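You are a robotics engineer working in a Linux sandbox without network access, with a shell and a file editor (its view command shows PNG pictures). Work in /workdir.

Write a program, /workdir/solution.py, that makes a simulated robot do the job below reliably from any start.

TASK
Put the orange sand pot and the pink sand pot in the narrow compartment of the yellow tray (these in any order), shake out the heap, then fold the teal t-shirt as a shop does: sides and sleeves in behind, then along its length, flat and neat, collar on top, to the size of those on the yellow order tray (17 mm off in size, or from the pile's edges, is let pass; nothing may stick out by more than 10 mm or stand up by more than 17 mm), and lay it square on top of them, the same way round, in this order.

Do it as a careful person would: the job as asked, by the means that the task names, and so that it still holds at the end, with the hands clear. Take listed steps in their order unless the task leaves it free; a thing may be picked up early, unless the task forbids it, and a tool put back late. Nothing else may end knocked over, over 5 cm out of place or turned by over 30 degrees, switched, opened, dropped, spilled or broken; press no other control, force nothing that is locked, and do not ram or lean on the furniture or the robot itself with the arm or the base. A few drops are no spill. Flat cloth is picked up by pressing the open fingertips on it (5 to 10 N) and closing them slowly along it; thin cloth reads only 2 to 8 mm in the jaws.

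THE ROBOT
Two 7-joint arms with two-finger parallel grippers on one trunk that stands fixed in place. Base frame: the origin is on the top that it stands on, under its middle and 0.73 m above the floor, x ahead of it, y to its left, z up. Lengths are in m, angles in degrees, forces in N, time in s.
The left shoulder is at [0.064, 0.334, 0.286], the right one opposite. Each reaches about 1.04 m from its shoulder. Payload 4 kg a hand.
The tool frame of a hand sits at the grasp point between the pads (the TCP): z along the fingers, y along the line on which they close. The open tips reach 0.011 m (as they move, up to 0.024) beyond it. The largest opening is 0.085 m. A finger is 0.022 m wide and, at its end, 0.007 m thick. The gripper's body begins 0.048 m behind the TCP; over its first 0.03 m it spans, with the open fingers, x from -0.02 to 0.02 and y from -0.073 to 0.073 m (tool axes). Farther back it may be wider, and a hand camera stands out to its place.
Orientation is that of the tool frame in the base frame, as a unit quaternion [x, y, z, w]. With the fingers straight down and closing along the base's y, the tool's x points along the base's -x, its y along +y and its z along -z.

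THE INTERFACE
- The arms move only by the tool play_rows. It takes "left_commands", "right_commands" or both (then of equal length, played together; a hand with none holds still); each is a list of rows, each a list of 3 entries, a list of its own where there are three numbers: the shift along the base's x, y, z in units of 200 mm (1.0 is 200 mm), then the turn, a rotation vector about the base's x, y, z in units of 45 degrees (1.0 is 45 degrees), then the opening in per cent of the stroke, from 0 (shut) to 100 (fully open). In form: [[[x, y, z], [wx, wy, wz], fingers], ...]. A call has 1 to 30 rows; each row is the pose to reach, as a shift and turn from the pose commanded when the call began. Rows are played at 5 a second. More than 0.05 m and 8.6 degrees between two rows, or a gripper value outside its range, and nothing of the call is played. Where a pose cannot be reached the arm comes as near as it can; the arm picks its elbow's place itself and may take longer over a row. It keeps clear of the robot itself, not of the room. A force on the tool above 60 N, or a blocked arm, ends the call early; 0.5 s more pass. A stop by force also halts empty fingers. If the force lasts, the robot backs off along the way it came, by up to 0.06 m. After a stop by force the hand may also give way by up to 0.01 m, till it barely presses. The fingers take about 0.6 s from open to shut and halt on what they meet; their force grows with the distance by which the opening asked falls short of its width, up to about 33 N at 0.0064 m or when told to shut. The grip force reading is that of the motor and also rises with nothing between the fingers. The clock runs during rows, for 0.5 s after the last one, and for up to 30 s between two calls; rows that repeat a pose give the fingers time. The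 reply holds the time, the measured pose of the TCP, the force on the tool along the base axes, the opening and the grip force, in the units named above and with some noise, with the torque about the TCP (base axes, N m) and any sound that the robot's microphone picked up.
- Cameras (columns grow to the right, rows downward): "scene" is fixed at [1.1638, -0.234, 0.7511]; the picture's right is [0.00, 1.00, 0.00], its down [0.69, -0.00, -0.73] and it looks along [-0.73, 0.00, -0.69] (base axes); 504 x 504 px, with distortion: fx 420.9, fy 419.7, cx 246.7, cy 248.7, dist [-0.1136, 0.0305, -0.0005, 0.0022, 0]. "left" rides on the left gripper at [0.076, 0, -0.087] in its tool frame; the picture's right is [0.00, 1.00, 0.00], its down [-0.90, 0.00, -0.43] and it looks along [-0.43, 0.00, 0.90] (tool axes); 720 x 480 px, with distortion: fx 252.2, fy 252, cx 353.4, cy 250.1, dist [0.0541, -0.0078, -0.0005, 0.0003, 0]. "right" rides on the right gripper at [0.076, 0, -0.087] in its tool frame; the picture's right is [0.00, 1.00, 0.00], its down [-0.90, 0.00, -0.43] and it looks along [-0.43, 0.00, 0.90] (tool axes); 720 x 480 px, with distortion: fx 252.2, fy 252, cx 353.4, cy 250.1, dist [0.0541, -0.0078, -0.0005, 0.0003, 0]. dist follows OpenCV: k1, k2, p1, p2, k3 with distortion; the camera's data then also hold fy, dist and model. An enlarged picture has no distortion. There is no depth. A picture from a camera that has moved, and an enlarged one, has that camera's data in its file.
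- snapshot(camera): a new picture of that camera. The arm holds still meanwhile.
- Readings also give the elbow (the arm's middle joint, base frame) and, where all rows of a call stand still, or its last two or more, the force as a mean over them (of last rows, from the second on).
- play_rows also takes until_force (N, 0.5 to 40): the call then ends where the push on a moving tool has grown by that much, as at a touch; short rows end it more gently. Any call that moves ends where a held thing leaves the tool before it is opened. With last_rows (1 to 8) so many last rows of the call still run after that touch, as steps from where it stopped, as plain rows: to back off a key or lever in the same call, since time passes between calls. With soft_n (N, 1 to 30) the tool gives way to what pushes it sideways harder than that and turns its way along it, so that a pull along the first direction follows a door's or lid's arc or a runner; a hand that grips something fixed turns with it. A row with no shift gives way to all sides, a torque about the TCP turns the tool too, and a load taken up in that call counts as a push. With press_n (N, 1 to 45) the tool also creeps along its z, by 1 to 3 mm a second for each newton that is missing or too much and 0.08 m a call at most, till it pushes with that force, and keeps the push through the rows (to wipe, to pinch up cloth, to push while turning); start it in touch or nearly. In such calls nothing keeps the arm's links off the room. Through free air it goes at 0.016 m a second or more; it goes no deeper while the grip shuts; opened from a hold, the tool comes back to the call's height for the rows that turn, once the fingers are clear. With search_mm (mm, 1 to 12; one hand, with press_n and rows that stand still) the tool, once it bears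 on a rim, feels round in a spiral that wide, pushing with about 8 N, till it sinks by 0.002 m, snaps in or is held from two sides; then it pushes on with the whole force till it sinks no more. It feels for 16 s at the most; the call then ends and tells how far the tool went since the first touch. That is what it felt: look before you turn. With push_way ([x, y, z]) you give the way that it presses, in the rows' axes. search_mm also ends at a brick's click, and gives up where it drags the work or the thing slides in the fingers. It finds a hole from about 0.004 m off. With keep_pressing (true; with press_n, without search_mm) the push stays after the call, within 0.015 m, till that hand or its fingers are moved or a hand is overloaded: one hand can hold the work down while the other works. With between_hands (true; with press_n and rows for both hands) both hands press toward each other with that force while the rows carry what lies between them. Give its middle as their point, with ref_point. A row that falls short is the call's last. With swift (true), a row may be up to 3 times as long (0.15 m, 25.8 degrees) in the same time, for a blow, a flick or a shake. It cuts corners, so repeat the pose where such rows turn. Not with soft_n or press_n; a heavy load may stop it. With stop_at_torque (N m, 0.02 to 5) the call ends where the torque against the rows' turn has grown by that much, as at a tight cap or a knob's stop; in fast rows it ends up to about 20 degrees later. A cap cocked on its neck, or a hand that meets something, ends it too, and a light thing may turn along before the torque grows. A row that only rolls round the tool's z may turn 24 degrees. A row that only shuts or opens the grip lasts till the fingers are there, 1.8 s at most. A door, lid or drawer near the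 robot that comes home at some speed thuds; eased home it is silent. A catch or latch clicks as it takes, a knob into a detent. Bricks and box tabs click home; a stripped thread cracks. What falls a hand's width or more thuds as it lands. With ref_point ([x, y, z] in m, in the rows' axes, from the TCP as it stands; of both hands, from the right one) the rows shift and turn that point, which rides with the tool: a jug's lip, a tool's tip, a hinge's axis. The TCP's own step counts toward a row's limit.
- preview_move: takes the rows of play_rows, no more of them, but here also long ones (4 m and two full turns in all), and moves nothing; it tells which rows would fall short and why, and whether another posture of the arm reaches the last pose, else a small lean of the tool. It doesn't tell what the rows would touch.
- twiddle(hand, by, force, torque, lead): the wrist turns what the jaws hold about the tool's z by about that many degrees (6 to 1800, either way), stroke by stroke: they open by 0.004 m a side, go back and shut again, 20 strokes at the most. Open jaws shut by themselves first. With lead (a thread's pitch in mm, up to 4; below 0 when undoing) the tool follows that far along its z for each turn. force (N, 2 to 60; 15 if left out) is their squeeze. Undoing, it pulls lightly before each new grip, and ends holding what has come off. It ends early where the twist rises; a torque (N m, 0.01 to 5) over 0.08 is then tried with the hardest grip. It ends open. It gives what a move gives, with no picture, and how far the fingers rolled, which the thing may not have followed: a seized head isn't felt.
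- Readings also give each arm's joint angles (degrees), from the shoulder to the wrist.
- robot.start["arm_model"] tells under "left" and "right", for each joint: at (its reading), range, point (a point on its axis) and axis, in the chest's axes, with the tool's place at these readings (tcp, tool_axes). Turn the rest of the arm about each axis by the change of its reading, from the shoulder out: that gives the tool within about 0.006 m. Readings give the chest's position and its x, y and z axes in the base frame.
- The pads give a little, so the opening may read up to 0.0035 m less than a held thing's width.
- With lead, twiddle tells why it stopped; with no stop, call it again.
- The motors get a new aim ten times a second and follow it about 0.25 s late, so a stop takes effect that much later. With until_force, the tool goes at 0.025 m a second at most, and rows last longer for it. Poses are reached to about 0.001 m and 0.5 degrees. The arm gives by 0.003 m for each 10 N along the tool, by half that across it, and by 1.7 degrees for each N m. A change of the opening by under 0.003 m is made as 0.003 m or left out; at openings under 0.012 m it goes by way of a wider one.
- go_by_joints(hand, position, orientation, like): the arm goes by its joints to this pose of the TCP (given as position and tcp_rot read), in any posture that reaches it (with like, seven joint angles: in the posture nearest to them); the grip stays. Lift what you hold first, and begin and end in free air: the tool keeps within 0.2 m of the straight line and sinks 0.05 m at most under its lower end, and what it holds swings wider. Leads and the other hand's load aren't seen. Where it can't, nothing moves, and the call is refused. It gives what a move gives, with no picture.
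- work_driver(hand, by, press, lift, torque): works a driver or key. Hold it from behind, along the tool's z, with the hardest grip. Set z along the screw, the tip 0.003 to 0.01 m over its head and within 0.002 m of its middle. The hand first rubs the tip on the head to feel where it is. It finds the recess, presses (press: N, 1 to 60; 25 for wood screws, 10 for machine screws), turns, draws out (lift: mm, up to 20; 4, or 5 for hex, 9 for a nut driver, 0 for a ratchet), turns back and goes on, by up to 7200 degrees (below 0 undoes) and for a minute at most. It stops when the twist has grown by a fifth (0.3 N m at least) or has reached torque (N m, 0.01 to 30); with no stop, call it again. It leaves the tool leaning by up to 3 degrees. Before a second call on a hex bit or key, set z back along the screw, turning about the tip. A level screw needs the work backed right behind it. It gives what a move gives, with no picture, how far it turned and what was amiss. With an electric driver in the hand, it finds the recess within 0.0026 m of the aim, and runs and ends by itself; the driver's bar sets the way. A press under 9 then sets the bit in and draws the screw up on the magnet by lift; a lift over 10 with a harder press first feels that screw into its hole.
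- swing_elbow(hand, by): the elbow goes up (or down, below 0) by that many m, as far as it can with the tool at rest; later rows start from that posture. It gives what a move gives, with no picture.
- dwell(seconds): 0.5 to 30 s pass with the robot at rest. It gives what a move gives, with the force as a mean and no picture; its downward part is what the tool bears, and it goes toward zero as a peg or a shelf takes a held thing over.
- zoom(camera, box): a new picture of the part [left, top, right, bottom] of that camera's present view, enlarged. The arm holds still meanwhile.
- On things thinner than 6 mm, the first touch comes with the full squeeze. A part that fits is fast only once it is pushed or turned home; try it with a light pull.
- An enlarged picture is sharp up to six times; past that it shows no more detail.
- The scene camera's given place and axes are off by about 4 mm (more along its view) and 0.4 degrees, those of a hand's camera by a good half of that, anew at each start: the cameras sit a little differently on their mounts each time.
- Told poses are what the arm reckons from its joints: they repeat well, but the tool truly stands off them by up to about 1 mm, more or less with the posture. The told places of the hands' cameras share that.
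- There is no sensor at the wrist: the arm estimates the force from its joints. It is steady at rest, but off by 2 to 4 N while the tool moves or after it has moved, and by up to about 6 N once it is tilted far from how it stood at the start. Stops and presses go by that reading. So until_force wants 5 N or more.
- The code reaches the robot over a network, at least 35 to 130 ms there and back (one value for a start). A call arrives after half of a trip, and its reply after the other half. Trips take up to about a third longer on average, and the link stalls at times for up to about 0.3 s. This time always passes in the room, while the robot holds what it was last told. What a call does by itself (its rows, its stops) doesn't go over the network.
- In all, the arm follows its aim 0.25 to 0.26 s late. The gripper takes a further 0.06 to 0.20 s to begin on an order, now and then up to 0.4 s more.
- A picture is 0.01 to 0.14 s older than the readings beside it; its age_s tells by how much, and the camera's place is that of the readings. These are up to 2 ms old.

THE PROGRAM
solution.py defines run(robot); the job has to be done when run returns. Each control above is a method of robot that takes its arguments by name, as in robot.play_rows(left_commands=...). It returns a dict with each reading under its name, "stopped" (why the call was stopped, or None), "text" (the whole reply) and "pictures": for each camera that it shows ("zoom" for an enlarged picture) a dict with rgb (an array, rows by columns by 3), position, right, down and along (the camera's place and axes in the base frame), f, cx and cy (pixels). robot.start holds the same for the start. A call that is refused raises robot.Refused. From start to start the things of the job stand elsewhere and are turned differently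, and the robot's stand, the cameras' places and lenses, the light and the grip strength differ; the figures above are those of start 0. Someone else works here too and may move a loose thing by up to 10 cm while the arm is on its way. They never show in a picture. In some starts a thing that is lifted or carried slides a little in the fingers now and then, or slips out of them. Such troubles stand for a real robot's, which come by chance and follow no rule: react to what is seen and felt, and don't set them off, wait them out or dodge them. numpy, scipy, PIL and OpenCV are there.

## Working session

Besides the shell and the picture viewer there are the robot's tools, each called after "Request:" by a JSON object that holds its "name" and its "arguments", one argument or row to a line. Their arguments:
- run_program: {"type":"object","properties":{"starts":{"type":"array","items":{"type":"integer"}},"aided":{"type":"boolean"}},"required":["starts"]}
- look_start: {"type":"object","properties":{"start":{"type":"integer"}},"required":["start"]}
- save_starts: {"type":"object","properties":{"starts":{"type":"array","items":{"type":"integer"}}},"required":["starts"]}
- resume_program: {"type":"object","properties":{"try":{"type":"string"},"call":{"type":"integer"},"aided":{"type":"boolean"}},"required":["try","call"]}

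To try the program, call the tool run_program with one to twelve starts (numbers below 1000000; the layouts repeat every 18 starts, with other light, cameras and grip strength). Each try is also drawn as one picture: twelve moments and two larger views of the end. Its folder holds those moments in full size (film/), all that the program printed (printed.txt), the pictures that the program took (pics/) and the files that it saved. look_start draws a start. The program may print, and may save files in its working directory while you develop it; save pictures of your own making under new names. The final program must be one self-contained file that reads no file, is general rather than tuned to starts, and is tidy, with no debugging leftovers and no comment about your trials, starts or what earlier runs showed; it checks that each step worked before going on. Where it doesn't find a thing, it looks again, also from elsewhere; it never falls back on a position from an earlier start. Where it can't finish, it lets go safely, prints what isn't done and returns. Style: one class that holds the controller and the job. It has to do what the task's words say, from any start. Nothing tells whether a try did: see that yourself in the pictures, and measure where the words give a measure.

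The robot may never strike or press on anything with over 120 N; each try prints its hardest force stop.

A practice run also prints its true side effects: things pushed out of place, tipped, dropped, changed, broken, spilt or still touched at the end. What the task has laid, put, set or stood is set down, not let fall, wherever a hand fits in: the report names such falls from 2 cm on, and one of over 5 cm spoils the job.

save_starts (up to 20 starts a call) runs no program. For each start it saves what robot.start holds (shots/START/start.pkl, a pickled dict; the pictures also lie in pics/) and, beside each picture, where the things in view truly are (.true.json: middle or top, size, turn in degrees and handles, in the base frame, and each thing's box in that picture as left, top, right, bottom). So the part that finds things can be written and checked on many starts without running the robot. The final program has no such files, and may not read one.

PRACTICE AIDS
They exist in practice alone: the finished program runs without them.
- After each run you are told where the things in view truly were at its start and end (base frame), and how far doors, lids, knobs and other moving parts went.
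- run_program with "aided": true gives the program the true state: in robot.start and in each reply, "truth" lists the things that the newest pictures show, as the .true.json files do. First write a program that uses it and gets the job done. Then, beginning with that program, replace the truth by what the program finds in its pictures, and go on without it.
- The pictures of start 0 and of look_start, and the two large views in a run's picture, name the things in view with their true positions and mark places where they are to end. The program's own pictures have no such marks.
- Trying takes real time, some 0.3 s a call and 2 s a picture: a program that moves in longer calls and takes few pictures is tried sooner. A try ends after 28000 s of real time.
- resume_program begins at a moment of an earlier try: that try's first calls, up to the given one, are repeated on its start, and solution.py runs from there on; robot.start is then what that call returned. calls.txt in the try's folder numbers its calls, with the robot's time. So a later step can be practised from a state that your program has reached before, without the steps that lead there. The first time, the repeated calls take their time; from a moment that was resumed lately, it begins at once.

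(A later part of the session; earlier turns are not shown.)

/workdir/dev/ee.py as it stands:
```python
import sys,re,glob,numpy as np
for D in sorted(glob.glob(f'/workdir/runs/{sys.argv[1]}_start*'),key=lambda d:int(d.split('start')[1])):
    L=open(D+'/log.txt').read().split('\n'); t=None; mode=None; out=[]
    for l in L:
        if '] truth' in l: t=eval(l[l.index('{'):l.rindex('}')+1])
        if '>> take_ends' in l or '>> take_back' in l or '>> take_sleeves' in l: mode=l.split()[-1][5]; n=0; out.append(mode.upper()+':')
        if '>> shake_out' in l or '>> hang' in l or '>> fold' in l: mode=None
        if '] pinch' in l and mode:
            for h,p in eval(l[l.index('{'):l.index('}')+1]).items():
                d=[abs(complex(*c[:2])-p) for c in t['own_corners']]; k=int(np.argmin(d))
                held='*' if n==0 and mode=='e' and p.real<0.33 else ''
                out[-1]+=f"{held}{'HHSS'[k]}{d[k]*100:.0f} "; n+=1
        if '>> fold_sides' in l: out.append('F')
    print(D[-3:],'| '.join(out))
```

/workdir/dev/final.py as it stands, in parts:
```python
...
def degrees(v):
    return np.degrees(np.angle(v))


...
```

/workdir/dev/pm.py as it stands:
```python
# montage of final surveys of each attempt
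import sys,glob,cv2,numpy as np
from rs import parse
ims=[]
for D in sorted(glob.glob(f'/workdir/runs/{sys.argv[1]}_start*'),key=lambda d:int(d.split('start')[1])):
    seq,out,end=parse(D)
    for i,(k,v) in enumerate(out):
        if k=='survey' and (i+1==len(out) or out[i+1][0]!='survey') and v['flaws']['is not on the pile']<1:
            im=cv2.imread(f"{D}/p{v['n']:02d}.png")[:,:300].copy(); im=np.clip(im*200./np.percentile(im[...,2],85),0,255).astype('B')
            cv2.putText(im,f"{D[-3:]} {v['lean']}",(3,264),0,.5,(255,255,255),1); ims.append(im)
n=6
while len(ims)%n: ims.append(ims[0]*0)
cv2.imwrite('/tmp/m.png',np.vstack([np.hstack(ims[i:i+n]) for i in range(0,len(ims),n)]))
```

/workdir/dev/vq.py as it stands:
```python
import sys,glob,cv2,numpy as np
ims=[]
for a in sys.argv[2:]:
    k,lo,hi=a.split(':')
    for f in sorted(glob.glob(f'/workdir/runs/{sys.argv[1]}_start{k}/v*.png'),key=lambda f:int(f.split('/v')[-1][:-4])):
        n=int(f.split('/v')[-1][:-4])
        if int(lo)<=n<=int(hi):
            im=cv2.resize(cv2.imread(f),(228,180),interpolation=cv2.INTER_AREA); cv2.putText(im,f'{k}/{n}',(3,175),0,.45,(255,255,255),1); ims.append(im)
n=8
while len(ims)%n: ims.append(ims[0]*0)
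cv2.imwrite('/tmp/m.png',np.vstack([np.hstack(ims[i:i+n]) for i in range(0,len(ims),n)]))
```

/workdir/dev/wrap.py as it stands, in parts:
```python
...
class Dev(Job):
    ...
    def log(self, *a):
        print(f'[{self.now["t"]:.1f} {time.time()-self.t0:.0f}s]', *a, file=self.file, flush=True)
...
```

Request:
{"name": "run_program", "arguments": {
  "starts": [136,137,138,139,140,141,142,143,144,145,146,147],
  "aided": true
}}

```text
start 136: the program ran to its end; ended at 838 s after 382 calls; force stops 0; side effects: none; picture: runs/029_start136/film.png
truly, at the start (base frame, m): orange sand pot middle [0.504, -0.277, 0.022], turned 10.0 degrees; narrow compartment of the yellow tray top [0.739, -0.291, 0.004], turned 5.0 degrees; pink sand pot middle [0.515, -0.171, 0.022], turned 4.0 degrees; teal t-shirt middle [0.253, -0.165, 0.032], its own corners (two of the hem, then the upper outer ends) [[0.249, -0.086, 0.001], [0.258, -0.158, 0.001], [0.155, -0.214, 0.001], [0.33, -0.11, 0.001]], the middle of its top edge [0.231, -0.249, 0.005], 20% lying open; folded teal t-shirt middle [0.724, -0.114, 0.035], turned 5.0 degrees
truly, at the end (base frame, m): orange sand pot middle [0.784, -0.284, 0.026], turned 21.0 degrees; narrow compartment of the yellow tray top [0.739, -0.291, 0.004], turned 5.0 degrees; pink sand pot middle [0.695, -0.291, 0.026], turned 4.0 degrees; teal t-shirt middle [0.716, -0.121, 0.059], its own corners (two of the hem, then the upper outer ends) [[0.62, -0.051, 0.048], [0.752, -0.033, 0.05], [0.667, -0.075, 0.065], [0.726, -0.071, 0.058]], the middle of its top edge [0.702, -0.008, 0.047], 28% lying open; batik mat middle [0.692, 0.18, 0.023], its own corners [[0.651, 0.261, 0.001], [0.79, 0.179, 0.003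], [0.74, 0.237, 0.023], [0.626, 0.12, 0.001]], 22% lying open; yellow order tray middle [0.727, -0.156, 0.008], turned 5.0 degrees; folded teal t-shirt middle [0.724, -0.113, 0.035], turned 5.0 degrees; folded teal t-shirt middle [0.723, -0.116, 0.014], turned 5.0 degrees
Done: the sand pots are in the narrow compartment, and the t-shirt lies folded on the pile.

start 137: the program ran to its end; ended at 858 s after 360 calls; force stops 0; side effects: none; picture: runs/029_start137/film.png
truly, at the start (base frame, m): orange sand pot middle [0.512, -0.262, 0.022], turned 16.0 degrees; narrow compartment of the yellow tray top [0.709, -0.304, 0.004], turned -6.0 degrees; pink sand pot middle [0.516, -0.125, 0.022], turned 26.0 degrees; teal t-shirt middle [0.235, -0.159, 0.032], its own corners (two of the hem, then the upper outer ends) [[0.239, -0.238, 0.001], [0.23, -0.166, 0.001], [0.333, -0.11, 0.001], [0.158, -0.214, 0.001]], the middle of its top edge [0.257, -0.075, 0.005], 20% lying open; folded teal t-shirt middle [0.729, -0.127, 0.035], turned -6.0 degrees
truly, at the end (base frame, m): orange sand pot middle [0.757, -0.307, 0.026], turned 17.0 degrees; narrow compartment of the yellow tray top [0.709, -0.304, 0.004], turned -6.0 degrees; pink sand pot middle [0.667, -0.296, 0.026], turned 26.0 degrees; teal t-shirt middle [0.73, -0.131, 0.058], its own corners (two of the hem, then the upper outer ends) [[0.681, -0.038, 0.052], [0.782, -0.045, 0.052], [0.702, -0.068, 0.064], [0.756, -0.099, 0.052]], the middle of its top edge [0.747, -0.016, 0.047], 28% lying open; batik mat middle [0.692, 0.18, 0.023], its own corners [[0.651, 0.261, 0.001], [0.79, 0.179, 0.003], [0.74, 0.237, 0.023], [0.626, 0.12, 0.001]], 22% lying open; yellow order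 tray middle [0.724, -0.169, 0.008], turned -6.0 degrees; folded teal t-shirt middle [0.729, -0.127, 0.035], turned -6.0 degrees; folded teal t-shirt middle [0.728, -0.129, 0.014], turned -7.0 degrees
Done: the sand pots are in the narrow compartment, and the t-shirt lies folded on the pile.

start 138: the program ran to its end; ended at 846 s after 382 calls; force stops 0; side effects: none; picture: runs/029_start138/film.png
truly, at the start (base frame, m): orange sand pot middle [0.513, -0.247, 0.022], turned 13.0 degrees; narrow compartment of the yellow tray top [0.725, -0.295, 0.004], turned 8.0 degrees; pink sand pot middle [0.512, -0.142, 0.022], turned -8.0 degrees; teal t-shirt middle [0.253, -0.165, 0.032], its own corners (two of the hem, then the upper outer ends) [[0.249, -0.086, 0.001], [0.258, -0.158, 0.001], [0.155, -0.214, 0.001], [0.33, -0.11, 0.001]], the middle of its top edge [0.231, -0.249, 0.005], 20% lying open; folded teal t-shirt middle [0.701, -0.118, 0.035], turned 8.0 degrees; batik mat middle [0.692, 0.18, 0.024], its own corners [[0.651, 0.261, 0.001], [0.789, 0.179, 0.003], [0.74, 0.238, 0.024], [0.624, 0.122, 0.001]], 22% lying open; folded teal t-shirt middle [0.7, -0.12, 0.014], turned 8.0 degrees; yellow order tray middle [0.706, -0.16, 0.008], turned 8.0 degrees
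truly, at the end (base frame, m): orange sand pot middle [0.772, -0.288, 0.026], turned 20.0 degrees; narrow compartment of the yellow tray top [0.725, -0.295, 0.004], turned 8.0 degrees; pink sand pot middle [0.683, -0.299, 0.026], turned -8.0 degrees; teal t-shirt middle [0.685, -0.137, 0.06], its own corners (two of the hem, then the upper outer ends) [[0.664, -0.08, 0.05], [0.67, -0.081, 0.047], [0.651, -0.088, 0.065], [0.664, -0.075, 0.047]], the middle of its top edge [0.674, -0.002, 0.048], 30% lying open; batik mat middle [0.692, 0.18, 0.023], its own corners [[0.651, 0.261, 0.001], [0.79, 0.179, 0.003], [0.739, 0.234, 0.024], [0.625, 0.121, 0.001]], 22% lying open; yellow order tray middle [0.706, -0.16, 0.008], turned 8.0 degrees; folded teal t-shirt middle [0.701, -0.119, 0.035], turned 8.0 degrees; folded teal t-shirt middle [0.7, -0.12, 0.014], turned 8.0 degrees
Not done: folding the t-shirt onto the pile (the folded t-shirt is off in size; the folded t-shirt is off the edges of the pile; the folded t-shirt stands up).

start 139: the program ran to its end; ended at 672 s after 305 calls; force stops 0; side effects: none; picture: runs/029_start139/film.png
truly, at the start (base frame, m): orange sand pot middle [0.496, -0.265, 0.022], turned -11.0 degrees; narrow compartment of the yellow tray top [0.726, -0.285, 0.004], turned -9.0 degrees; pink sand pot middle [0.516, -0.116, 0.022], turned 11.0 degrees; teal t-shirt middle [0.253, -0.165, 0.032], its own corners (two of the hem, then the upper outer ends) [[0.249, -0.086, 0.001], [0.258, -0.158, 0.001], [0.155, -0.214, 0.001], [0.33, -0.11, 0.001]], the middle of its top edge [0.231, -0.249, 0.005], 20% lying open; folded teal t-shirt middle [0.754, -0.109, 0.035], turned -9.0 degrees; folded teal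 t-shirt middle [0.752, -0.111, 0.014], turned -9.0 degrees; yellow order tray middle [0.747, -0.151, 0.008], turned -9.0 degrees; batik mat middle [0.692, 0.181, 0.024], its own corners [[0.651, 0.261, 0.001], [0.789, 0.179, 0.003], [0.74, 0.238, 0.024], [0.624, 0.122, 0.001]], 22% lying open
truly, at the end (base frame, m): orange sand pot middle [0.771, -0.286, 0.026], turned -14.0 degrees; narrow compartment of the yellow tray top [0.726, -0.285, 0.004], turned -9.0 degrees; pink sand pot middle [0.681, -0.272, 0.026], turned 11.0 degrees; teal t-shirt middle [0.745, -0.12, 0.058], its own corners (two of the hem, then the upper outer ends) [[0.675, -0.035, 0.047], [0.807, -0.025, 0.052], [0.718, -0.052, 0.059], [0.748, -0.08, 0.051]], the middle of its top edge [0.761, -0.005, 0.047], 28% lying open; batik mat middle [0.692, 0.18, 0.023], its own corners [[0.651, 0.261, 0.001], [0.79, 0.179, 0.003], [0.739, 0.236, 0.024], [0.625, 0.121, 0.001]], 22% lying open
Not done: folding the t-shirt onto the pile (the folded t-shirt is off in size).

start 140: the program ran to its end; ended at 999 s after 459 calls; force stops 0; side effects: none; picture: runs/029_start140/film.png
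truly, at the start (base frame, m): orange sand pot middle [0.5, -0.237, 0.022], turned 21.0 degrees; narrow compartment of the yellow tray top [0.719, -0.291, 0.004], turned -5.0 degrees; pink sand pot middle [0.511, -0.142, 0.022], turned 5.0 degrees; teal t-shirt middle [0.235, -0.159, 0.032], its own corners (two of the hem, then the upper outer ends) [[0.239, -0.238, 0.001], [0.23, -0.166, 0.001], [0.333, -0.11, 0.001], [0.158, -0.214, 0.001]], the middle of its top edge [0.257, -0.075, 0.005], 20% lying open; folded teal t-shirt middle [0.736, -0.114, 0.035], turned -5.0 degrees
truly, at the end (base frame, m): orange sand pot middle [0.674, -0.285, 0.026], turned 20.0 degrees; narrow compartment of the yellow tray top [0.719, -0.291, 0.004], turned -5.0 degrees; pink sand pot middle [0.765, -0.293, 0.026], turned -102.0 degrees; teal t-shirt middle [0.736, -0.112, 0.058], its own corners (two of the hem, then the upper outer ends) [[0.693, -0.025, 0.053], [0.789, -0.012, 0.051], [0.729, -0.026, 0.055], [0.746, -0.081, 0.053]], the middle of its top edge [0.741, -0.007, 0.047], 28% lying open; batik mat middle [0.692, 0.18, 0.023], its own corners [[0.651, 0.261, 0.001], [0.79, 0.179, 0.003], [0.739, 0.234, 0.024], [0.625, 0.121, 0.001]], 22% lying open; yellow order tray middle [0.731, -0.156, 0.008], turned -5.0 degrees; folded teal t-shirt middle [0.735, -0.114, 0.035], turned -5.0 degrees
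Not done: folding the t-shirt onto the pile (the folded t-shirt is off in size).

start 141: the program ran to its end; ended at 773 s after 336 calls; force stops 0; side effects: none; picture: runs/029_start141/film.png
truly, at the start (base frame, m): orange sand pot middle [0.496, -0.275, 0.022], turned -19.0 degrees; narrow compartment of the yellow tray top [0.684, -0.295, 0.004], turned -12.0 degrees; pink sand pot middle [0.512, -0.142, 0.022], turned 1.0 degrees; teal t-shirt middle [0.253, -0.165, 0.032], its own corners (two of the hem, then the upper outer ends) [[0.249, -0.086, 0.001], [0.258, -0.158, 0.001], [0.155, -0.214, 0.001], [0.33, -0.11, 0.001]], the middle of its top edge [0.231, -0.249, 0.005], 20% lying open; folded teal t-shirt middle [0.723, -0.121, 0.035], turned -12.0 degrees
truly, at the end (base frame, m): orange sand pot middle [0.728, -0.302, 0.026], turned -19.0 degrees; narrow compartment of the yellow tray top [0.684, -0.294, 0.004], turned -12.0 degrees; pink sand pot middle [0.64, -0.284, 0.026], turned 0.0 degrees; teal t-shirt middle [0.726, -0.136, 0.058], its own corners (two of the hem, then the upper outer ends) [[0.668, -0.047, 0.051], [0.778, -0.076, 0.058], [0.746, -0.07, 0.06], [0.748, -0.077, 0.05]], the middle of its top edge [0.784, -0.023, 0.047], 31% lying open; batik mat middle [0.692, 0.18, 0.023], its own corners [[0.651, 0.261, 0.001], [0.789, 0.179, 0.003], [0.739, 0.237, 0.024], [0.626, 0.12, 0.001]], 22% lying open; yellow order tray middle [0.713, -0.162, 0.008], turned -12.0 degrees; folded teal t-shirt middle [0.723, -0.12, 0.035], turned -12.0 degrees; folded teal t-shirt middle [0.721, -0.122, 0.014], turned -13.0 degrees
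Not done: folding the t-shirt onto the pile (the folded t-shirt is off in size; the folded t-shirt is off the edges of the pile).

start 142: the program ran to its end; ended at 637 s after 281 calls; force stops 0; side effects: none; picture: runs/029_start142/film.png
truly, at the start (base frame, m): orange sand pot middle [0.5, -0.282, 0.022], turned 5.0 degrees; narrow compartment of the yellow tray top [0.721, -0.29, 0.004], turned -5.0 degrees; pink sand pot middle [0.505, -0.157, 0.022], turned -7.0 degrees; teal t-shirt middle [0.235, -0.159, 0.032], its own corners (two of the hem, then the upper outer ends) [[0.239, -0.238, 0.001], [0.23, -0.166, 0.001], [0.333, -0.11, 0.001], [0.158, -0.214, 0.001]], the middle of its top edge [0.257, -0.075, 0.005], 20% lying open; folded teal t-shirt middle [0.737, -0.113, 0.035], turned -4.0 degrees; folded teal t-shirt middle [0.735, -0.114, 0.014], turned -5.0 degrees; batik mat middle [0.692, 0.181, 0.024], its own corners [[0.651, 0.261, 0.001], [0.789, 0.179, 0.003], [0.74, 0.238, 0.024], [0.624, 0.122, 0.001]], 22% lying open; yellow order tray middle [0.732, -0.155, 0.008], turned -5.0 degrees
truly, at the end (base frame, m): orange sand pot middle [0.769, -0.291, 0.026], turned 5.0 degrees; narrow compartment of the yellow tray top [0.722, -0.29, 0.004], turned -5.0 degrees; pink sand pot middle [0.679, -0.283, 0.026], turned -7.0 degrees; teal t-shirt middle [0.737, -0.127, 0.058], its own corners (two of the hem, then the upper outer ends) [[0.663, -0.029, 0.047], [0.814, -0.065, 0.053], [0.754, -0.055, 0.048], [0.763, -0.1, 0.05]], the middle of its top edge [0.754, -0.012, 0.047], 30% lying open; batik mat middle [0.693, 0.18, 0.022], its own corners [[0.651, 0.261, 0.001], [0.79, 0.179, 0.003], [0.739,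 0.235, 0.025], [0.627, 0.119, 0.001]], 22% lying open; yellow order tray middle [0.732, -0.155, 0.008], turned -5.0 degrees; folded teal t-shirt middle [0.737, -0.113, 0.035], turned -4.0 degrees
Not done: folding the t-shirt onto the pile (the folded t-shirt is off in size; the folded t-shirt is off the edges of the pile; the folded t-shirt sticks out; the folded t-shirt is creased; the folded t-shirt stands up).

start 143: the program ran to its end; ended at 845 s after 361 calls; force stops 0; side effects: none; picture: runs/029_start143/film.png
truly, at the start (base frame, m): orange sand pot middle [0.522, -0.239, 0.022], turned 7.0 degrees; narrow compartment of the yellow tray top [0.739, -0.309, 0.004], turned -6.0 degrees; pink sand pot middle [0.509, -0.163, 0.022], turned 10.0 degrees; teal t-shirt middle [0.253, -0.165, 0.032], its own corners (two of the hem, then the upper outer ends) [[0.249, -0.086, 0.001], [0.258, -0.158, 0.001], [0.155, -0.214, 0.001], [0.33, -0.11, 0.001]], the middle of its top edge [0.231, -0.249, 0.005], 20% lying open
truly, at the end (base frame, m): orange sand pot middle [0.785, -0.307, 0.026], turned -11.0 degrees; narrow compartment of the yellow tray top [0.739, -0.309, 0.004], turned -6.0 degrees; pink sand pot middle [0.694, -0.299, 0.026], turned 8.0 degrees; teal t-shirt middle [0.75, -0.154, 0.059], its own corners (two of the hem, then the upper outer ends) [[0.749, -0.08, 0.047], [0.771, -0.098, 0.05], [0.746, -0.096, 0.066], [0.77, -0.088, 0.051]], the middle of its top edge [0.779, -0.024, 0.049], 30% lying open; batik mat middle [0.692, 0.18, 0.023], its own corners [[0.651, 0.261, 0.001], [0.79, 0.179, 0.003], [0.74, 0.237, 0.024], [0.625, 0.121, 0.001]], 22% lying open; yellow order tray middle [0.752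, -0.174, 0.008], turned -6.0 degrees
Not done: folding the t-shirt onto the pile (the folded t-shirt is off in size; the folded t-shirt is off the edges of the pile).

start 144: the program ran to its end; ended at 874 s after 378 calls; force stops 0; side effects: none; picture: runs/029_start144/film.png
truly, at the start (base frame, m): orange sand pot middle [0.52, -0.274, 0.022], turned -11.0 degrees; narrow compartment of the yellow tray top [0.73, -0.289, 0.004], turned -13.0 degrees; pink sand pot middle [0.506, -0.153, 0.022], turned -1.0 degrees; teal t-shirt middle [0.235, -0.159, 0.032], its own corners (two of the hem, then the upper outer ends) [[0.239, -0.238, 0.001], [0.23, -0.166, 0.001], [0.333, -0.11, 0.001], [0.158, -0.214, 0.001]], the middle of its top edge [0.257, -0.075, 0.005], 20% lying open; batik mat middle [0.692, 0.18, 0.024], its own corners [[0.651, 0.261, 0.001], [0.789, 0.179, 0.003], [0.74, 0.238, 0.024], [0.624, 0.122, 0.001]], 22% lying open; folded teal t-shirt middle [0.772, -0.116, 0.035], turned -13.0 degrees; folded teal t-shirt middle [0.77, -0.117, 0.014], turned -14.0 degrees; yellow order tray middle [0.761, -0.157, 0.008], turned -13.0 degrees
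truly, at the end (base frame, m): orange sand pot middle [0.775, -0.298, 0.026], turned -11.0 degrees; narrow compartment of the yellow tray top [0.73, -0.289, 0.004], turned -13.0 degrees; pink sand pot middle [0.686, -0.277, 0.026], turned -1.0 degrees; teal t-shirt middle [0.767, -0.125, 0.058], its own corners (two of the hem, then the upper outer ends) [[0.71, -0.032, 0.047], [0.846, -0.047, 0.048], [0.75, -0.045, 0.053], [0.795, -0.095, 0.05]], the middle of its top edge [0.796, -0.015, 0.047], 29% lying open; batik mat middle [0.692, 0.18, 0.023], its own corners [[0.651, 0.261, 0.001], [0.79, 0.179, 0.003], [0.74, 0.237, 0.024], [0.626, 0.12, 0.001]], 22% lying open
Done: the sand pots are in the narrow compartment, and the t-shirt lies folded on the pile.

start 145: the program ran to its end; ended at 724 s after 318 calls; force stops 0; side effects: none; picture: runs/029_start145/film.png
truly, at the start (base frame, m): orange sand pot middle [0.499, -0.229, 0.022], turned -12.0 degrees; narrow compartment of the yellow tray top [0.701, -0.303, 0.004], turned -7.0 degrees; pink sand pot middle [0.51, -0.14, 0.022], turned -14.0 degrees; teal t-shirt middle [0.235, -0.159, 0.032], its own corners (two of the hem, then the upper outer ends) [[0.239, -0.238, 0.001], [0.23, -0.166, 0.001], [0.333, -0.11, 0.001], [0.158, -0.214, 0.001]], the middle of its top edge [0.257, -0.075, 0.005], 20% lying open; batik mat middle [0.692, 0.18, 0.024], its own corners [[0.651, 0.261, 0.001], [0.789, 0.179, 0.003], [0.74, 0.238, 0.024], [0.624, 0.122, 0.001]], 22% lying open; folded teal t-shirt middle [0.723, -0.126, 0.035], turned -6.0 degrees; folded teal t-shirt middle [0.721, -0.128, 0.014], turned -7.0 degrees; yellow order tray middle [0.717, -0.168, 0.008],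 turned -7.0 degrees
truly, at the end (base frame, m): orange sand pot middle [0.749, -0.305, 0.026], turned -12.0 degrees; narrow compartment of the yellow tray top [0.701, -0.303, 0.004], turned -7.0 degrees; pink sand pot middle [0.659, -0.294, 0.026], turned -14.0 degrees; teal t-shirt middle [0.72, -0.139, 0.059], its own corners (two of the hem, then the upper outer ends) [[0.639, -0.044, 0.047], [0.763, -0.063, 0.051], [0.691, -0.084, 0.058], [0.761, -0.1, 0.059]], the middle of its top edge [0.737, -0.024, 0.047], 29% lying open; batik mat middle [0.692, 0.18, 0.023], its own corners [[0.651, 0.261, 0.001], [0.79, 0.179, 0.003], [0.739, 0.236, 0.024], [0.625, 0.121, 0.001]], 22% lying open; yellow order tray middle [0.717, -0.168, 0.008], turned -7.0 degrees; folded teal t-shirt middle [0.723, -0.126, 0.035], turned -6.0 degrees; folded teal t-shirt middle [0.721, -0.128, 0.014], turned -7.0 degrees
Done: the sand pots are in the narrow compartment, and the t-shirt lies folded on the pile.

start 146: the program ran to its end; ended at 821 s after 363 calls; force stops 0; side effects: none; picture: runs/029_start146/film.png
truly, at the start (base frame, m): orange sand pot middle [0.507, -0.277, 0.022], turned -36.0 degrees; narrow compartment of the yellow tray top [0.732, -0.273, 0.004], turned -7.0 degrees; pink sand pot middle [0.52, -0.151, 0.022], turned -4.0 degrees; teal t-shirt middle [0.253, -0.165, 0.032], its own corners (two of the hem, then the upper outer ends) [[0.249, -0.086, 0.001], [0.258, -0.158, 0.001], [0.155, -0.214, 0.001], [0.33, -0.11, 0.001]], the middle of its top edge [0.231, -0.249, 0.005], 20% lying open
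truly, at the end (base frame, m): orange sand pot middle [0.775, -0.274, 0.026], turned -35.0 degrees; narrow compartment of the yellow tray top [0.732, -0.273, 0.004], turned -7.0 degrees; pink sand pot middle [0.686, -0.265, 0.026], turned -4.0 degrees; teal t-shirt middle [0.747, -0.106, 0.058], its own corners (two of the hem, then the upper outer ends) [[0.683, -0.013, 0.047], [0.806, -0.039, 0.049], [0.712, -0.031, 0.065], [0.773, -0.05, 0.052]], the middle of its top edge [0.771, 0.006, 0.047], 29% lying open; batik mat middle [0.692, 0.18, 0.021], its own corners [[0.651, 0.261, 0.001], [0.79, 0.179, 0.003], [0.74, 0.235, 0.025], [0.627, 0.118, 0.001]], 22% lying open
Done: the sand pots are in the narrow compartment, and the t-shirt lies folded on the pile.

start 147: the program ran to its end; ended at 808 s after 366 calls; force stops 0; side effects: none; picture: runs/029_start147/film.png
truly, at the start (base frame, m): orange sand pot middle [0.492, -0.239, 0.022], turned -24.0 degrees; narrow compartment of the yellow tray top [0.712, -0.307, 0.004], turned -4.0 degrees; pink sand pot middle [0.506, -0.142, 0.022], turned 4.0 degrees; teal t-shirt middle [0.253, -0.165, 0.032], its own corners (two of the hem, then the upper outer ends) [[0.249, -0.086, 0.001], [0.258, -0.158, 0.001], [0.155, -0.214, 0.001], [0.33, -0.11, 0.001]], the middle of its top edge [0.231, -0.249, 0.005], 20% lying open; folded teal t-shirt middle [0.726, -0.13, 0.035], turned -4.0 degrees; folded teal t-shirt middle [0.724, -0.131, 0.014], turned -5.0 degrees; yellow order tray middle [0.722, -0.172, 0.008], turned -4.0 degrees; batik mat middle [0.692, 0.181, 0.024], its own corners [[0.651, 0.261, 0.001], [0.789, 0.179, 0.003], [0.74, 0.238, 0.024], [0.624, 0.122, 0.001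]], 22% lying open
truly, at the end (base frame, m): orange sand pot middle [0.754, -0.312, 0.026], turned -26.0 degrees; narrow compartment of the yellow tray top [0.712, -0.307, 0.004], turned -4.0 degrees; pink sand pot middle [0.664, -0.305, 0.026], turned 4.0 degrees; teal t-shirt middle [0.729, -0.14, 0.058], its own corners (two of the hem, then the upper outer ends) [[0.675, -0.04, 0.05], [0.802, -0.061, 0.055], [0.762, -0.083, 0.06], [0.753, -0.108, 0.055]], the middle of its top edge [0.724, -0.028, 0.049], 28% lying open; batik mat middle [0.692, 0.18, 0.023], its own corners [[0.651, 0.261, 0.001], [0.79, 0.179, 0.003], [0.739, 0.235, 0.024], [0.626, 0.12, 0.001]], 22% lying open; yellow order tray middle [0.722, -0.172, 0.008], turned -4.0 degrees; folded teal t-shirt middle [0.726, -0.128, 0.035], turned -4.0 degrees; folded teal t-shirt middle [0.724, -0.131, 0.014], turned -5.0 degrees
Done: the sand pots are in the narrow compartment, and the t-shirt lies folded on the pile.
```

```bash
cd /workdir/dev; python3 rs.py 029; python3 ee.py 029; python3 pm.py 029
```

```text
029_start136 EhsFL.B.EEhsSEEhhsFL... [837.5 3919s
    p08 (2.5, 0.048) W 170 174 162 stop 0.025 neck   4-> 12 hem [ 62 -41] [100 -51] 0.077 -0.00  0.25  1.35  0.70  1.10  0.98  0.53 
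    p25 (5, 0.04) W 174 176 174 stop 0.03 neck   2-> 15 hem [ 61 -55] [101 -32] 0.079 -0.24  0.43  0.51  0.69  0.46  0.02  0.71 OK
029_start137 EhsFL.B.hshEhhshsFL.. [858.3 3573s
    p08 (5, 0.04) W 176 178 182 stop 0.028 neck  -1->-36 hem [ 67 -54] [ 90 -37] 0.079 -0.29  0.65  0.79  1.13  1.10  1.07  0.82 
    p22 (5, 0.048) W 168 172 188 stop 0.026 neck   7-> -4 hem [ 40 -43] [ 60 -42] 0.077 -0.18  0.46  0.60  0.56  0.30  0.02  0.59 OK
029_start138 EhsFL...B.EhsEhsShsEhsFL...! [846.4 3585s
    p10 (5, 0.048) W 172 180 160 stop 0.031 neck  -9->  6 hem [ 69 -34] [60 -9] 0.081 -0.35  0.42  0.60  0.74  0.40  0.02  0.88 ok
    p25 (2.5, 0.04) W 176 178 164 stop 0.039 neck  -3-> 12 hem [ 5 -3] [33 27] 0.082 -0.35  0.03  0.83  1.02  0.30  0.18  0.88 
029_start139 EhsShsFL.B.hsSEhshsFL.! [672.4 3078s
    p09 (2.5, 0.04) W 172 170 166 stop 0.025 neck   3-> -2 hem [ 43 -48] [ 82 -47] 0.077 -0.00  0.27  1.23  0.70  0.80  1.80  0.41 
    p18 (2.5, 0.048) W 172 170 168 stop 0.028 neck  -6->  8 hem [ 69 -36] [ 88 -41] 0.081  0.06  0.14  0.83  0.71  0.60  0.00  0.59 ok
029_start140 EhsFL..B.EhsSEhsSEhsSEhsSEhhshsFL...! [998.9 4269s
    p09 (2.5, 0.048) W 176 182 178 stop 0.023 neck   4-> -2 hem [ 50 -57] [101 -70] 0.078 -0.06  0.04  0.66  0.39  0.60  0.47  0.53 OK
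    p30 (5, 0.04) W 166 180 168 stop 0.03 neck   3->  5 hem [ 49 -52] [ 51 -43] 0.077 -0.12  0.34  0.97  0.54  0.50  0.04  0.53 ok
029_start141 EhsFL.B.EhsShhshsFL.! [772.8 3438s
    p08 (5, 0.04) W 178 178 166 stop 0.024 neck -10->-17 hem [ 50 -46] [ 96 -33] 0.075 -0.00  0.32  1.54  0.95  0.80  0.56  0.24 
    p20 (5, 0.048) W 178 184 180 stop 0.025 neck -10->-39 hem [ 34 -45] [ 69 -45] 0.078 -0.06  0.62  0.97  0.95  0.60  0.00  0.47 ok
029_start142 EhsFL.B.hsShshsFL.! [637.4 2764s
    p08 (5, 0.048) W 178 176 166 stop 0.024 neck  -7->-24 hem [ 59 -52] [ 47 -47] 0.081 -0.24  0.41  0.65  1.03  0.66  0.02  0.82 
    p16 (2.5, 0.04) W 174 184 196 stop 0.029 neck  10-> -7 hem [ 64 -48] [ 82 -71] 0.081 -0.18  0.26  2.13  1.39  1.26  1.44  0.82 
029_start143 EhsFL.B.hsEEhsShhshsFL.! [845.1 3878s
    p08 (2.5, 0.04) W 172 178 164 stop 0.028 neck  -5-> -2 hem [ 62 -33] [ 85 -32] 0.076 -0.06  0.22  0.89  0.56  0.90  0.02  0.47 ok
    p22 (2.5, 0.048) W 184 186 174 stop 0.033 neck -18->-13 hem [ 11 -23] [ 12 -12] 0.081 -0.29  0.43  1.38  0.93  0.60  0.07  0.71 
029_start144 EhsFL.B.EEEhsShhshsFL.. [874.2 4040s
    p08 (2.5, 0.048) W 176 180 174 stop 0.023 neck  -6->-12 hem [ 51 -48] [ 79 -61] 0.078 -0.12  0.29  1.46  1.03  0.70  0.00  0.65 
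    p24 (5, 0.04) W 176 176 168 stop 0.024 neck  -8->  0 hem [ 54 -49] [ 80 -56] 0.076 -0.18  0.23  0.70  0.44  0.40  0.00  0.59 OK
029_start145 EhshsFL.B.EhshsFL. [724.5 3121s
    p09 (5, 0.04) W 174 176 158 stop 0.023 neck  -9->-25 hem [ 63 -37] [ 83 -40] 0.079 -0.00  0.48  1.20  0.98  0.90  2.38  0.71 
    p19 (5, 0.048) W 172 174 164 stop 0.03 neck  -7-> -2 hem [ 70 -45] [ 93 -32] 0.076 -0.24  0.32  0.69  0.51  0.40  0.04  0.65 OK
029_start146 EhsFL.B.EEEEhsShsFL. [820.8 3797s
    p08 (5, 0.048) W 184 182 156 stop 0.036 neck -18->-26 hem [-3 -6] [21 20] 0.084 -0.18  0.70  1.31  0.77  0.60  0.87  0.88 
    p23 (2.5, 0.04) W 170 166 168 stop 0.025 neck  -6-> -6 hem [ 57 -36] [ 79 -46] 0.077 -0.00  0.32  0.56  0.52  0.70  0.02  0.41 OK
029_start147 EhsFL.B.hsSEEhshsFL.. [808.4 3842s
    p08 (2.5, 0.04) W 176 176 158 stop 0.027 neck -14->-17 hem [ 68 -39] [ 64 -30] 0.08 -0.29  0.28  1.04  0.67  1.00  0.07  0.82 
    p22 (2.5, 0.048) W 172 178 176 stop 0.04 neck  -1->  7 hem [ 50 -75] [ 55 -73] 0.077 -0.24  0.42  0.41  0.62  0.40  0.02  0.65 OK
136 E:*S1 S1 | F| B:S3 H2 | E:H2 S2 | E:H3 S4 | S:| E:H5 S6 | E:S2 S3 | F
137 E:*S1 S1 | F| B:H5 H4 | E:S2 S1 | F
138 E:*S1 S2 | F| B:H3 H7 | E:S7 S5 | E:*S2 H3 | S:S10 H3 | E:S2 H2 | F
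139 E:*S1 H3 | S:S3 S6 | F| B:H3 H2 | S:| E:S3 H3 | F
140 E:*S1 S1 | F| B:S4 H7 | E:S9 S10 | S:| E:H13 S9 | S:| E:H11 S13 | S:| E:H10 S3 | S:H4 S4 | E:S2 S2 | F
141 E:*S1 S1 | F| B:H4 H3 | E:H3 S2 | S:S3 S2 | F
142 E:*S1 S1 | F| B:H2 H4 | S:S2 H1 | F
143 E:*S1 S2 | F| B:H3 H0 | E:*H5 S9 | E:S2 S1 | S:S3 S2 | F
144 E:*S1 S1 | F| B:H4 H1 | E:S3 S2 | E:S8 H5 | E:H2 S2 | S:S3 S3 | F
145 E:*S1 H3 | F| B:H3 H1 | E:S7 S2 | F
146 E:*S5 S2 | F| B:S4 H2 | E:H3 S2 | E:H2 S13 | E:H3 S6 | E:H2 S6 | S:S9 S3 | F
147 E:*S0 S1 | F| B:H2 H8 | S:S5 S10 | E:H12 S3 | E:S1 S2 | F
```

View /tmp/m.png

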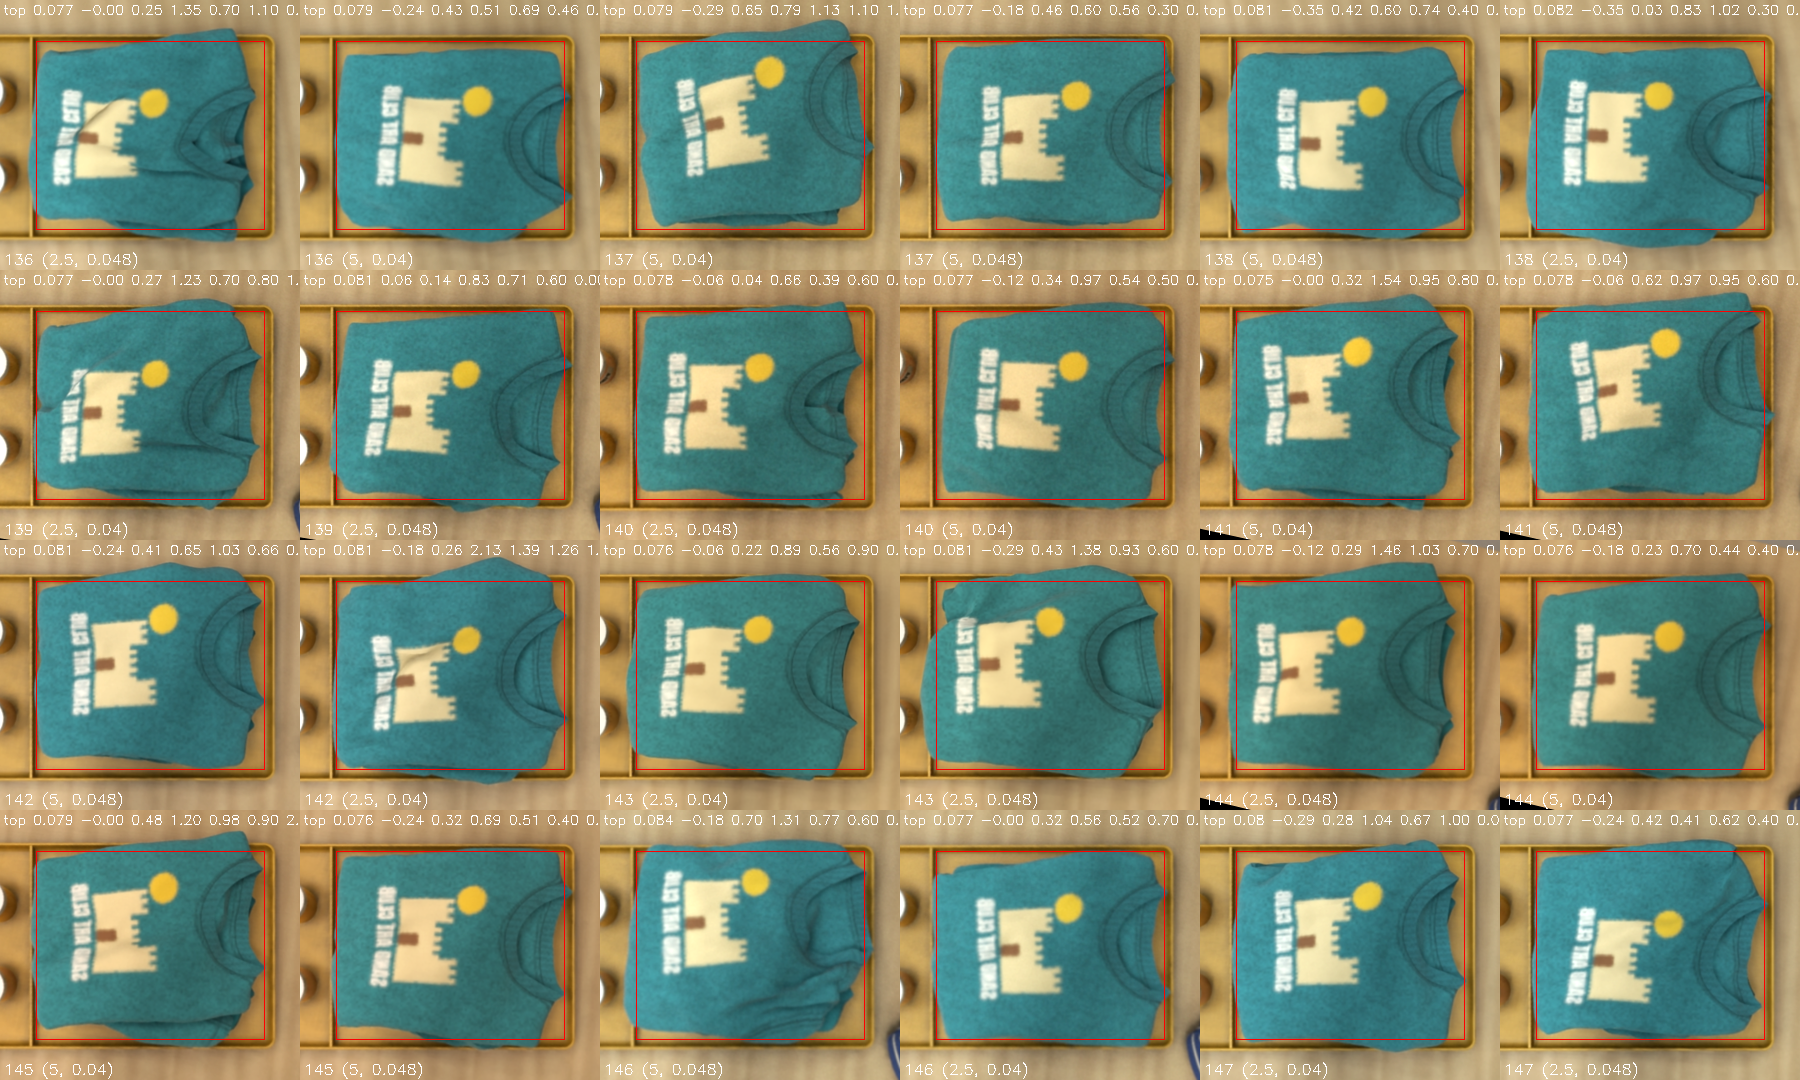

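```bash
cd /workdir/dev; cat > hh.py <<'EOF'
import sys,re,glob,numpy as np
for D in sorted(glob.glob(f'/workdir/runs/{sys.argv[1]}_start*'),key=lambda d:int(d.split('start')[1])):
    L=open(D+'/log.txt').read().split('\n'); t=None; mode=0
    for l in L:
        if '] truth' in l: t=eval(l[l.index('{'):l.rindex('}')+1])
        if '>> fold_sides' in l:
            c=np.array([complex(*p[:2]) for p in t['own_corners']]); n=complex(*t['neck'][:2]); d=(c[:2].mean()-n); d/=abs(d)
            pre=(c-n)/d; mode=1; s=f"{D[-3:]} down {np.degrees(np.angle(d)):5.0f} open {t['lies_open']} hem {np.round(pre[:2].imag*1e3)} L {pre[:2].real.mean():.3f} sl {np.round(pre[2:].imag*1e3)}"
        if '] strip (' in l:
            m=re.search(r'strip \((.*?)\) (\S+) len (\S+) widths (.*)',l); top=complex(m[1]); d=np.exp(1j*np.radians(float(m[2])))
            q=np.array([((complex(*p[:2])-top)/d) for p in t['own_corners']]); z=[p[2] for p in t['own_corners']]
            print(s,'| near+',np.round(-q.imag*1e3),'along',np.round(q.real*1e3),'z',z,t['lies_open'])
EOF
python3 hh.py 029; python3 vq.py 029 136:3:6 138:3:6 138:20:24 146:3:6 143:3:6 143:18:21 137:3:6 145:5:8
```

```text
136 down    -3 open 0.9 hem [-152.  152.] L 0.419 sl [ 156. -164.] | near+ [ 62. -41.  61. -62.] along [436. 426.  91. 115.] z [0.001, 0.002, 0.007, 0.001] 0.49
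136 down  -179 open 0.87 hem [-141.  141.] L 0.405 sl [ 149. -153.] | near+ [ 61. -55.  43. -39.] along [424. 427.  91.  96.] z [0.002, 0.002, 0.009, 0.001] 0.49
137 down    -2 open 0.89 hem [-152.  152.] L 0.413 sl [ 158. -170.] | near+ [ 67. -54.  29. -58.] along [425. 420.  89.  98.] z [0.002, 0.002, 0.005, 0.002] 0.5
137 down   178 open 0.9 hem [-148.  148.] L 0.415 sl [ 199. -167.] | near+ [ 40. -43.  46. -66.] along [434. 430.  99.  99.] z [0.002, 0.002, 0.014, 0.003] 0.51
138 down    -4 open 0.89 hem [-152.  152.] L 0.394 sl [ 159. -182.] | near+ [ 69. -34.  46. -46.] along [400. 431. 107. 101.] z [0.002, 0.001, 0.022, 0.001] 0.49
138 down   179 open 0.89 hem [-152.  152.] L 0.417 sl [ 187. -207.] | near+ [  5.  -3.  31. -32.] along [400. 416.  96. 109.] z [0.002, 0.002, 0.012, 0.001] 0.49
139 down     1 open 0.89 hem [-149.  149.] L 0.411 sl [ 183. -160.] | near+ [ 43. -48.  40. -65.] along [440. 419. 104. 108.] z [0.002, 0.002, 0.006, 0.001] 0.49
139 down     1 open 0.88 hem [-148.  148.] L 0.417 sl [ 170. -175.] | near+ [ 69. -36.  58. -59.] along [429. 430.  92.  99.] z [0.002, 0.002, 0.007, 0.001] 0.49
140 down    -1 open 0.93 hem [-156.  156.] L 0.421 sl [ 197. -165.] | near+ [ 50. -57.  47. -60.] along [434. 433. 108. 103.] z [0.002, 0.002, 0.01, 0.003] 0.52
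140 down  -179 open 0.9 hem [-154.  154.] L 0.417 sl [ 177. -145.] | near+ [ 49. -52.  53. -38.] along [429. 423.  97. 111.] z [0.002, 0.002, 0.007, 0.004] 0.51
141 down    -2 open 0.9 hem [-155.  155.] L 0.417 sl [ 152. -174.] | near+ [ 50. -46.  26. -44.] along [423. 424.  82. 105.] z [0.001, 0.002, 0.012, 0.004] 0.5
141 down   179 open 0.9 hem [-150.  150.] L 0.416 sl [ 199. -179.] | near+ [ 34. -45.  41. -42.] along [426. 424.  93. 107.] z [0.002, 0.002, 0.013, 0.003] 0.53
142 down    -3 open 0.89 hem [-155.  155.] L 0.417 sl [ 158. -159.] | near+ [ 59. -52.  40. -50.] along [423. 426. 116.  95.] z [0.002, 0.002, 0.016, 0.001] 0.5
142 down     2 open 0.94 hem [-147.  147.] L 0.414 sl [ 198. -221.] | near+ [ 64. -48.  54. -53.] along [429. 434. 100. 106.] z [0.002, 0.002, 0.005, 0.001] 0.53
143 down    -3 open 0.91 hem [-152.  152.] L 0.421 sl [ 173. -150.] | near+ [ 62. -33.  40. -54.] along [424. 436. 113. 102.] z [0.002, 0.001, 0.022, 0.001] 0.5
143 down  -180 open 0.89 hem [-151.  151.] L 0.417 sl [ 201. -149.] | near+ [ 11. -23.  14. -45.] along [420. 427. 104. 103.] z [0.002, 0.002, 0.015, 0.001] 0.53
144 down    -0 open 0.92 hem [-156.  156.] L 0.420 sl [ 168. -184.] | near+ [ 51. -48.  33. -56.] along [433. 423.  95. 105.] z [0.002, 0.002, 0.01, 0.001] 0.53
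144 down   176 open 0.91 hem [-151.  151.] L 0.418 sl [ 175. -208.] | near+ [ 54. -49.  62. -59.] along [426. 429.  84.  97.] z [0.001, 0.004, 0.011, 0.001] 0.51
145 down    -3 open 0.9 hem [-152.  152.] L 0.417 sl [ 174. -156.] | near+ [ 63. -37.  44. -55.] along [427. 424.  88. 105.] z [0.002, 0.002, 0.007, 0.001] 0.5
145 down    -3 open 0.91 hem [-152.  152.] L 0.419 sl [ 156. -177.] | near+ [ 70. -45.  43. -55.] along [423. 428.  95. 102.] z [0.003, 0.002, 0.005, 0.001] 0.5
146 down     3 open 0.89 hem [-157.  157.] L 0.412 sl [ 203. -146.] | near+ [ -3.  -6.  15. -30.] along [394. 414.  88. 101.] z [0.006, 0.002, 0.021, 0.001] 0.51
146 down     1 open 0.87 hem [-150.  150.] L 0.412 sl [ 162. -173.] | near+ [ 57. -36.  47. -59.] along [418. 428.  79.  93.] z [0.002, 0.002, 0.013, 0.001] 0.5
147 down    -3 open 0.9 hem [-150.  150.] L 0.414 sl [ 151. -161.] | near+ [ 68. -39.  30. -53.] along [425. 420.  99. 101.] z [0.002, 0.003, 0.016, 0.002] 0.49
147 down    -2 open 0.88 hem [-147.  147.] L 0.398 sl [ 168. -180.] | near+ [ 50. -75. -22. -78.] along [434. 405.  85. 111.] z [0.002, 0.001, 0.014, 0.004] 0.5
```

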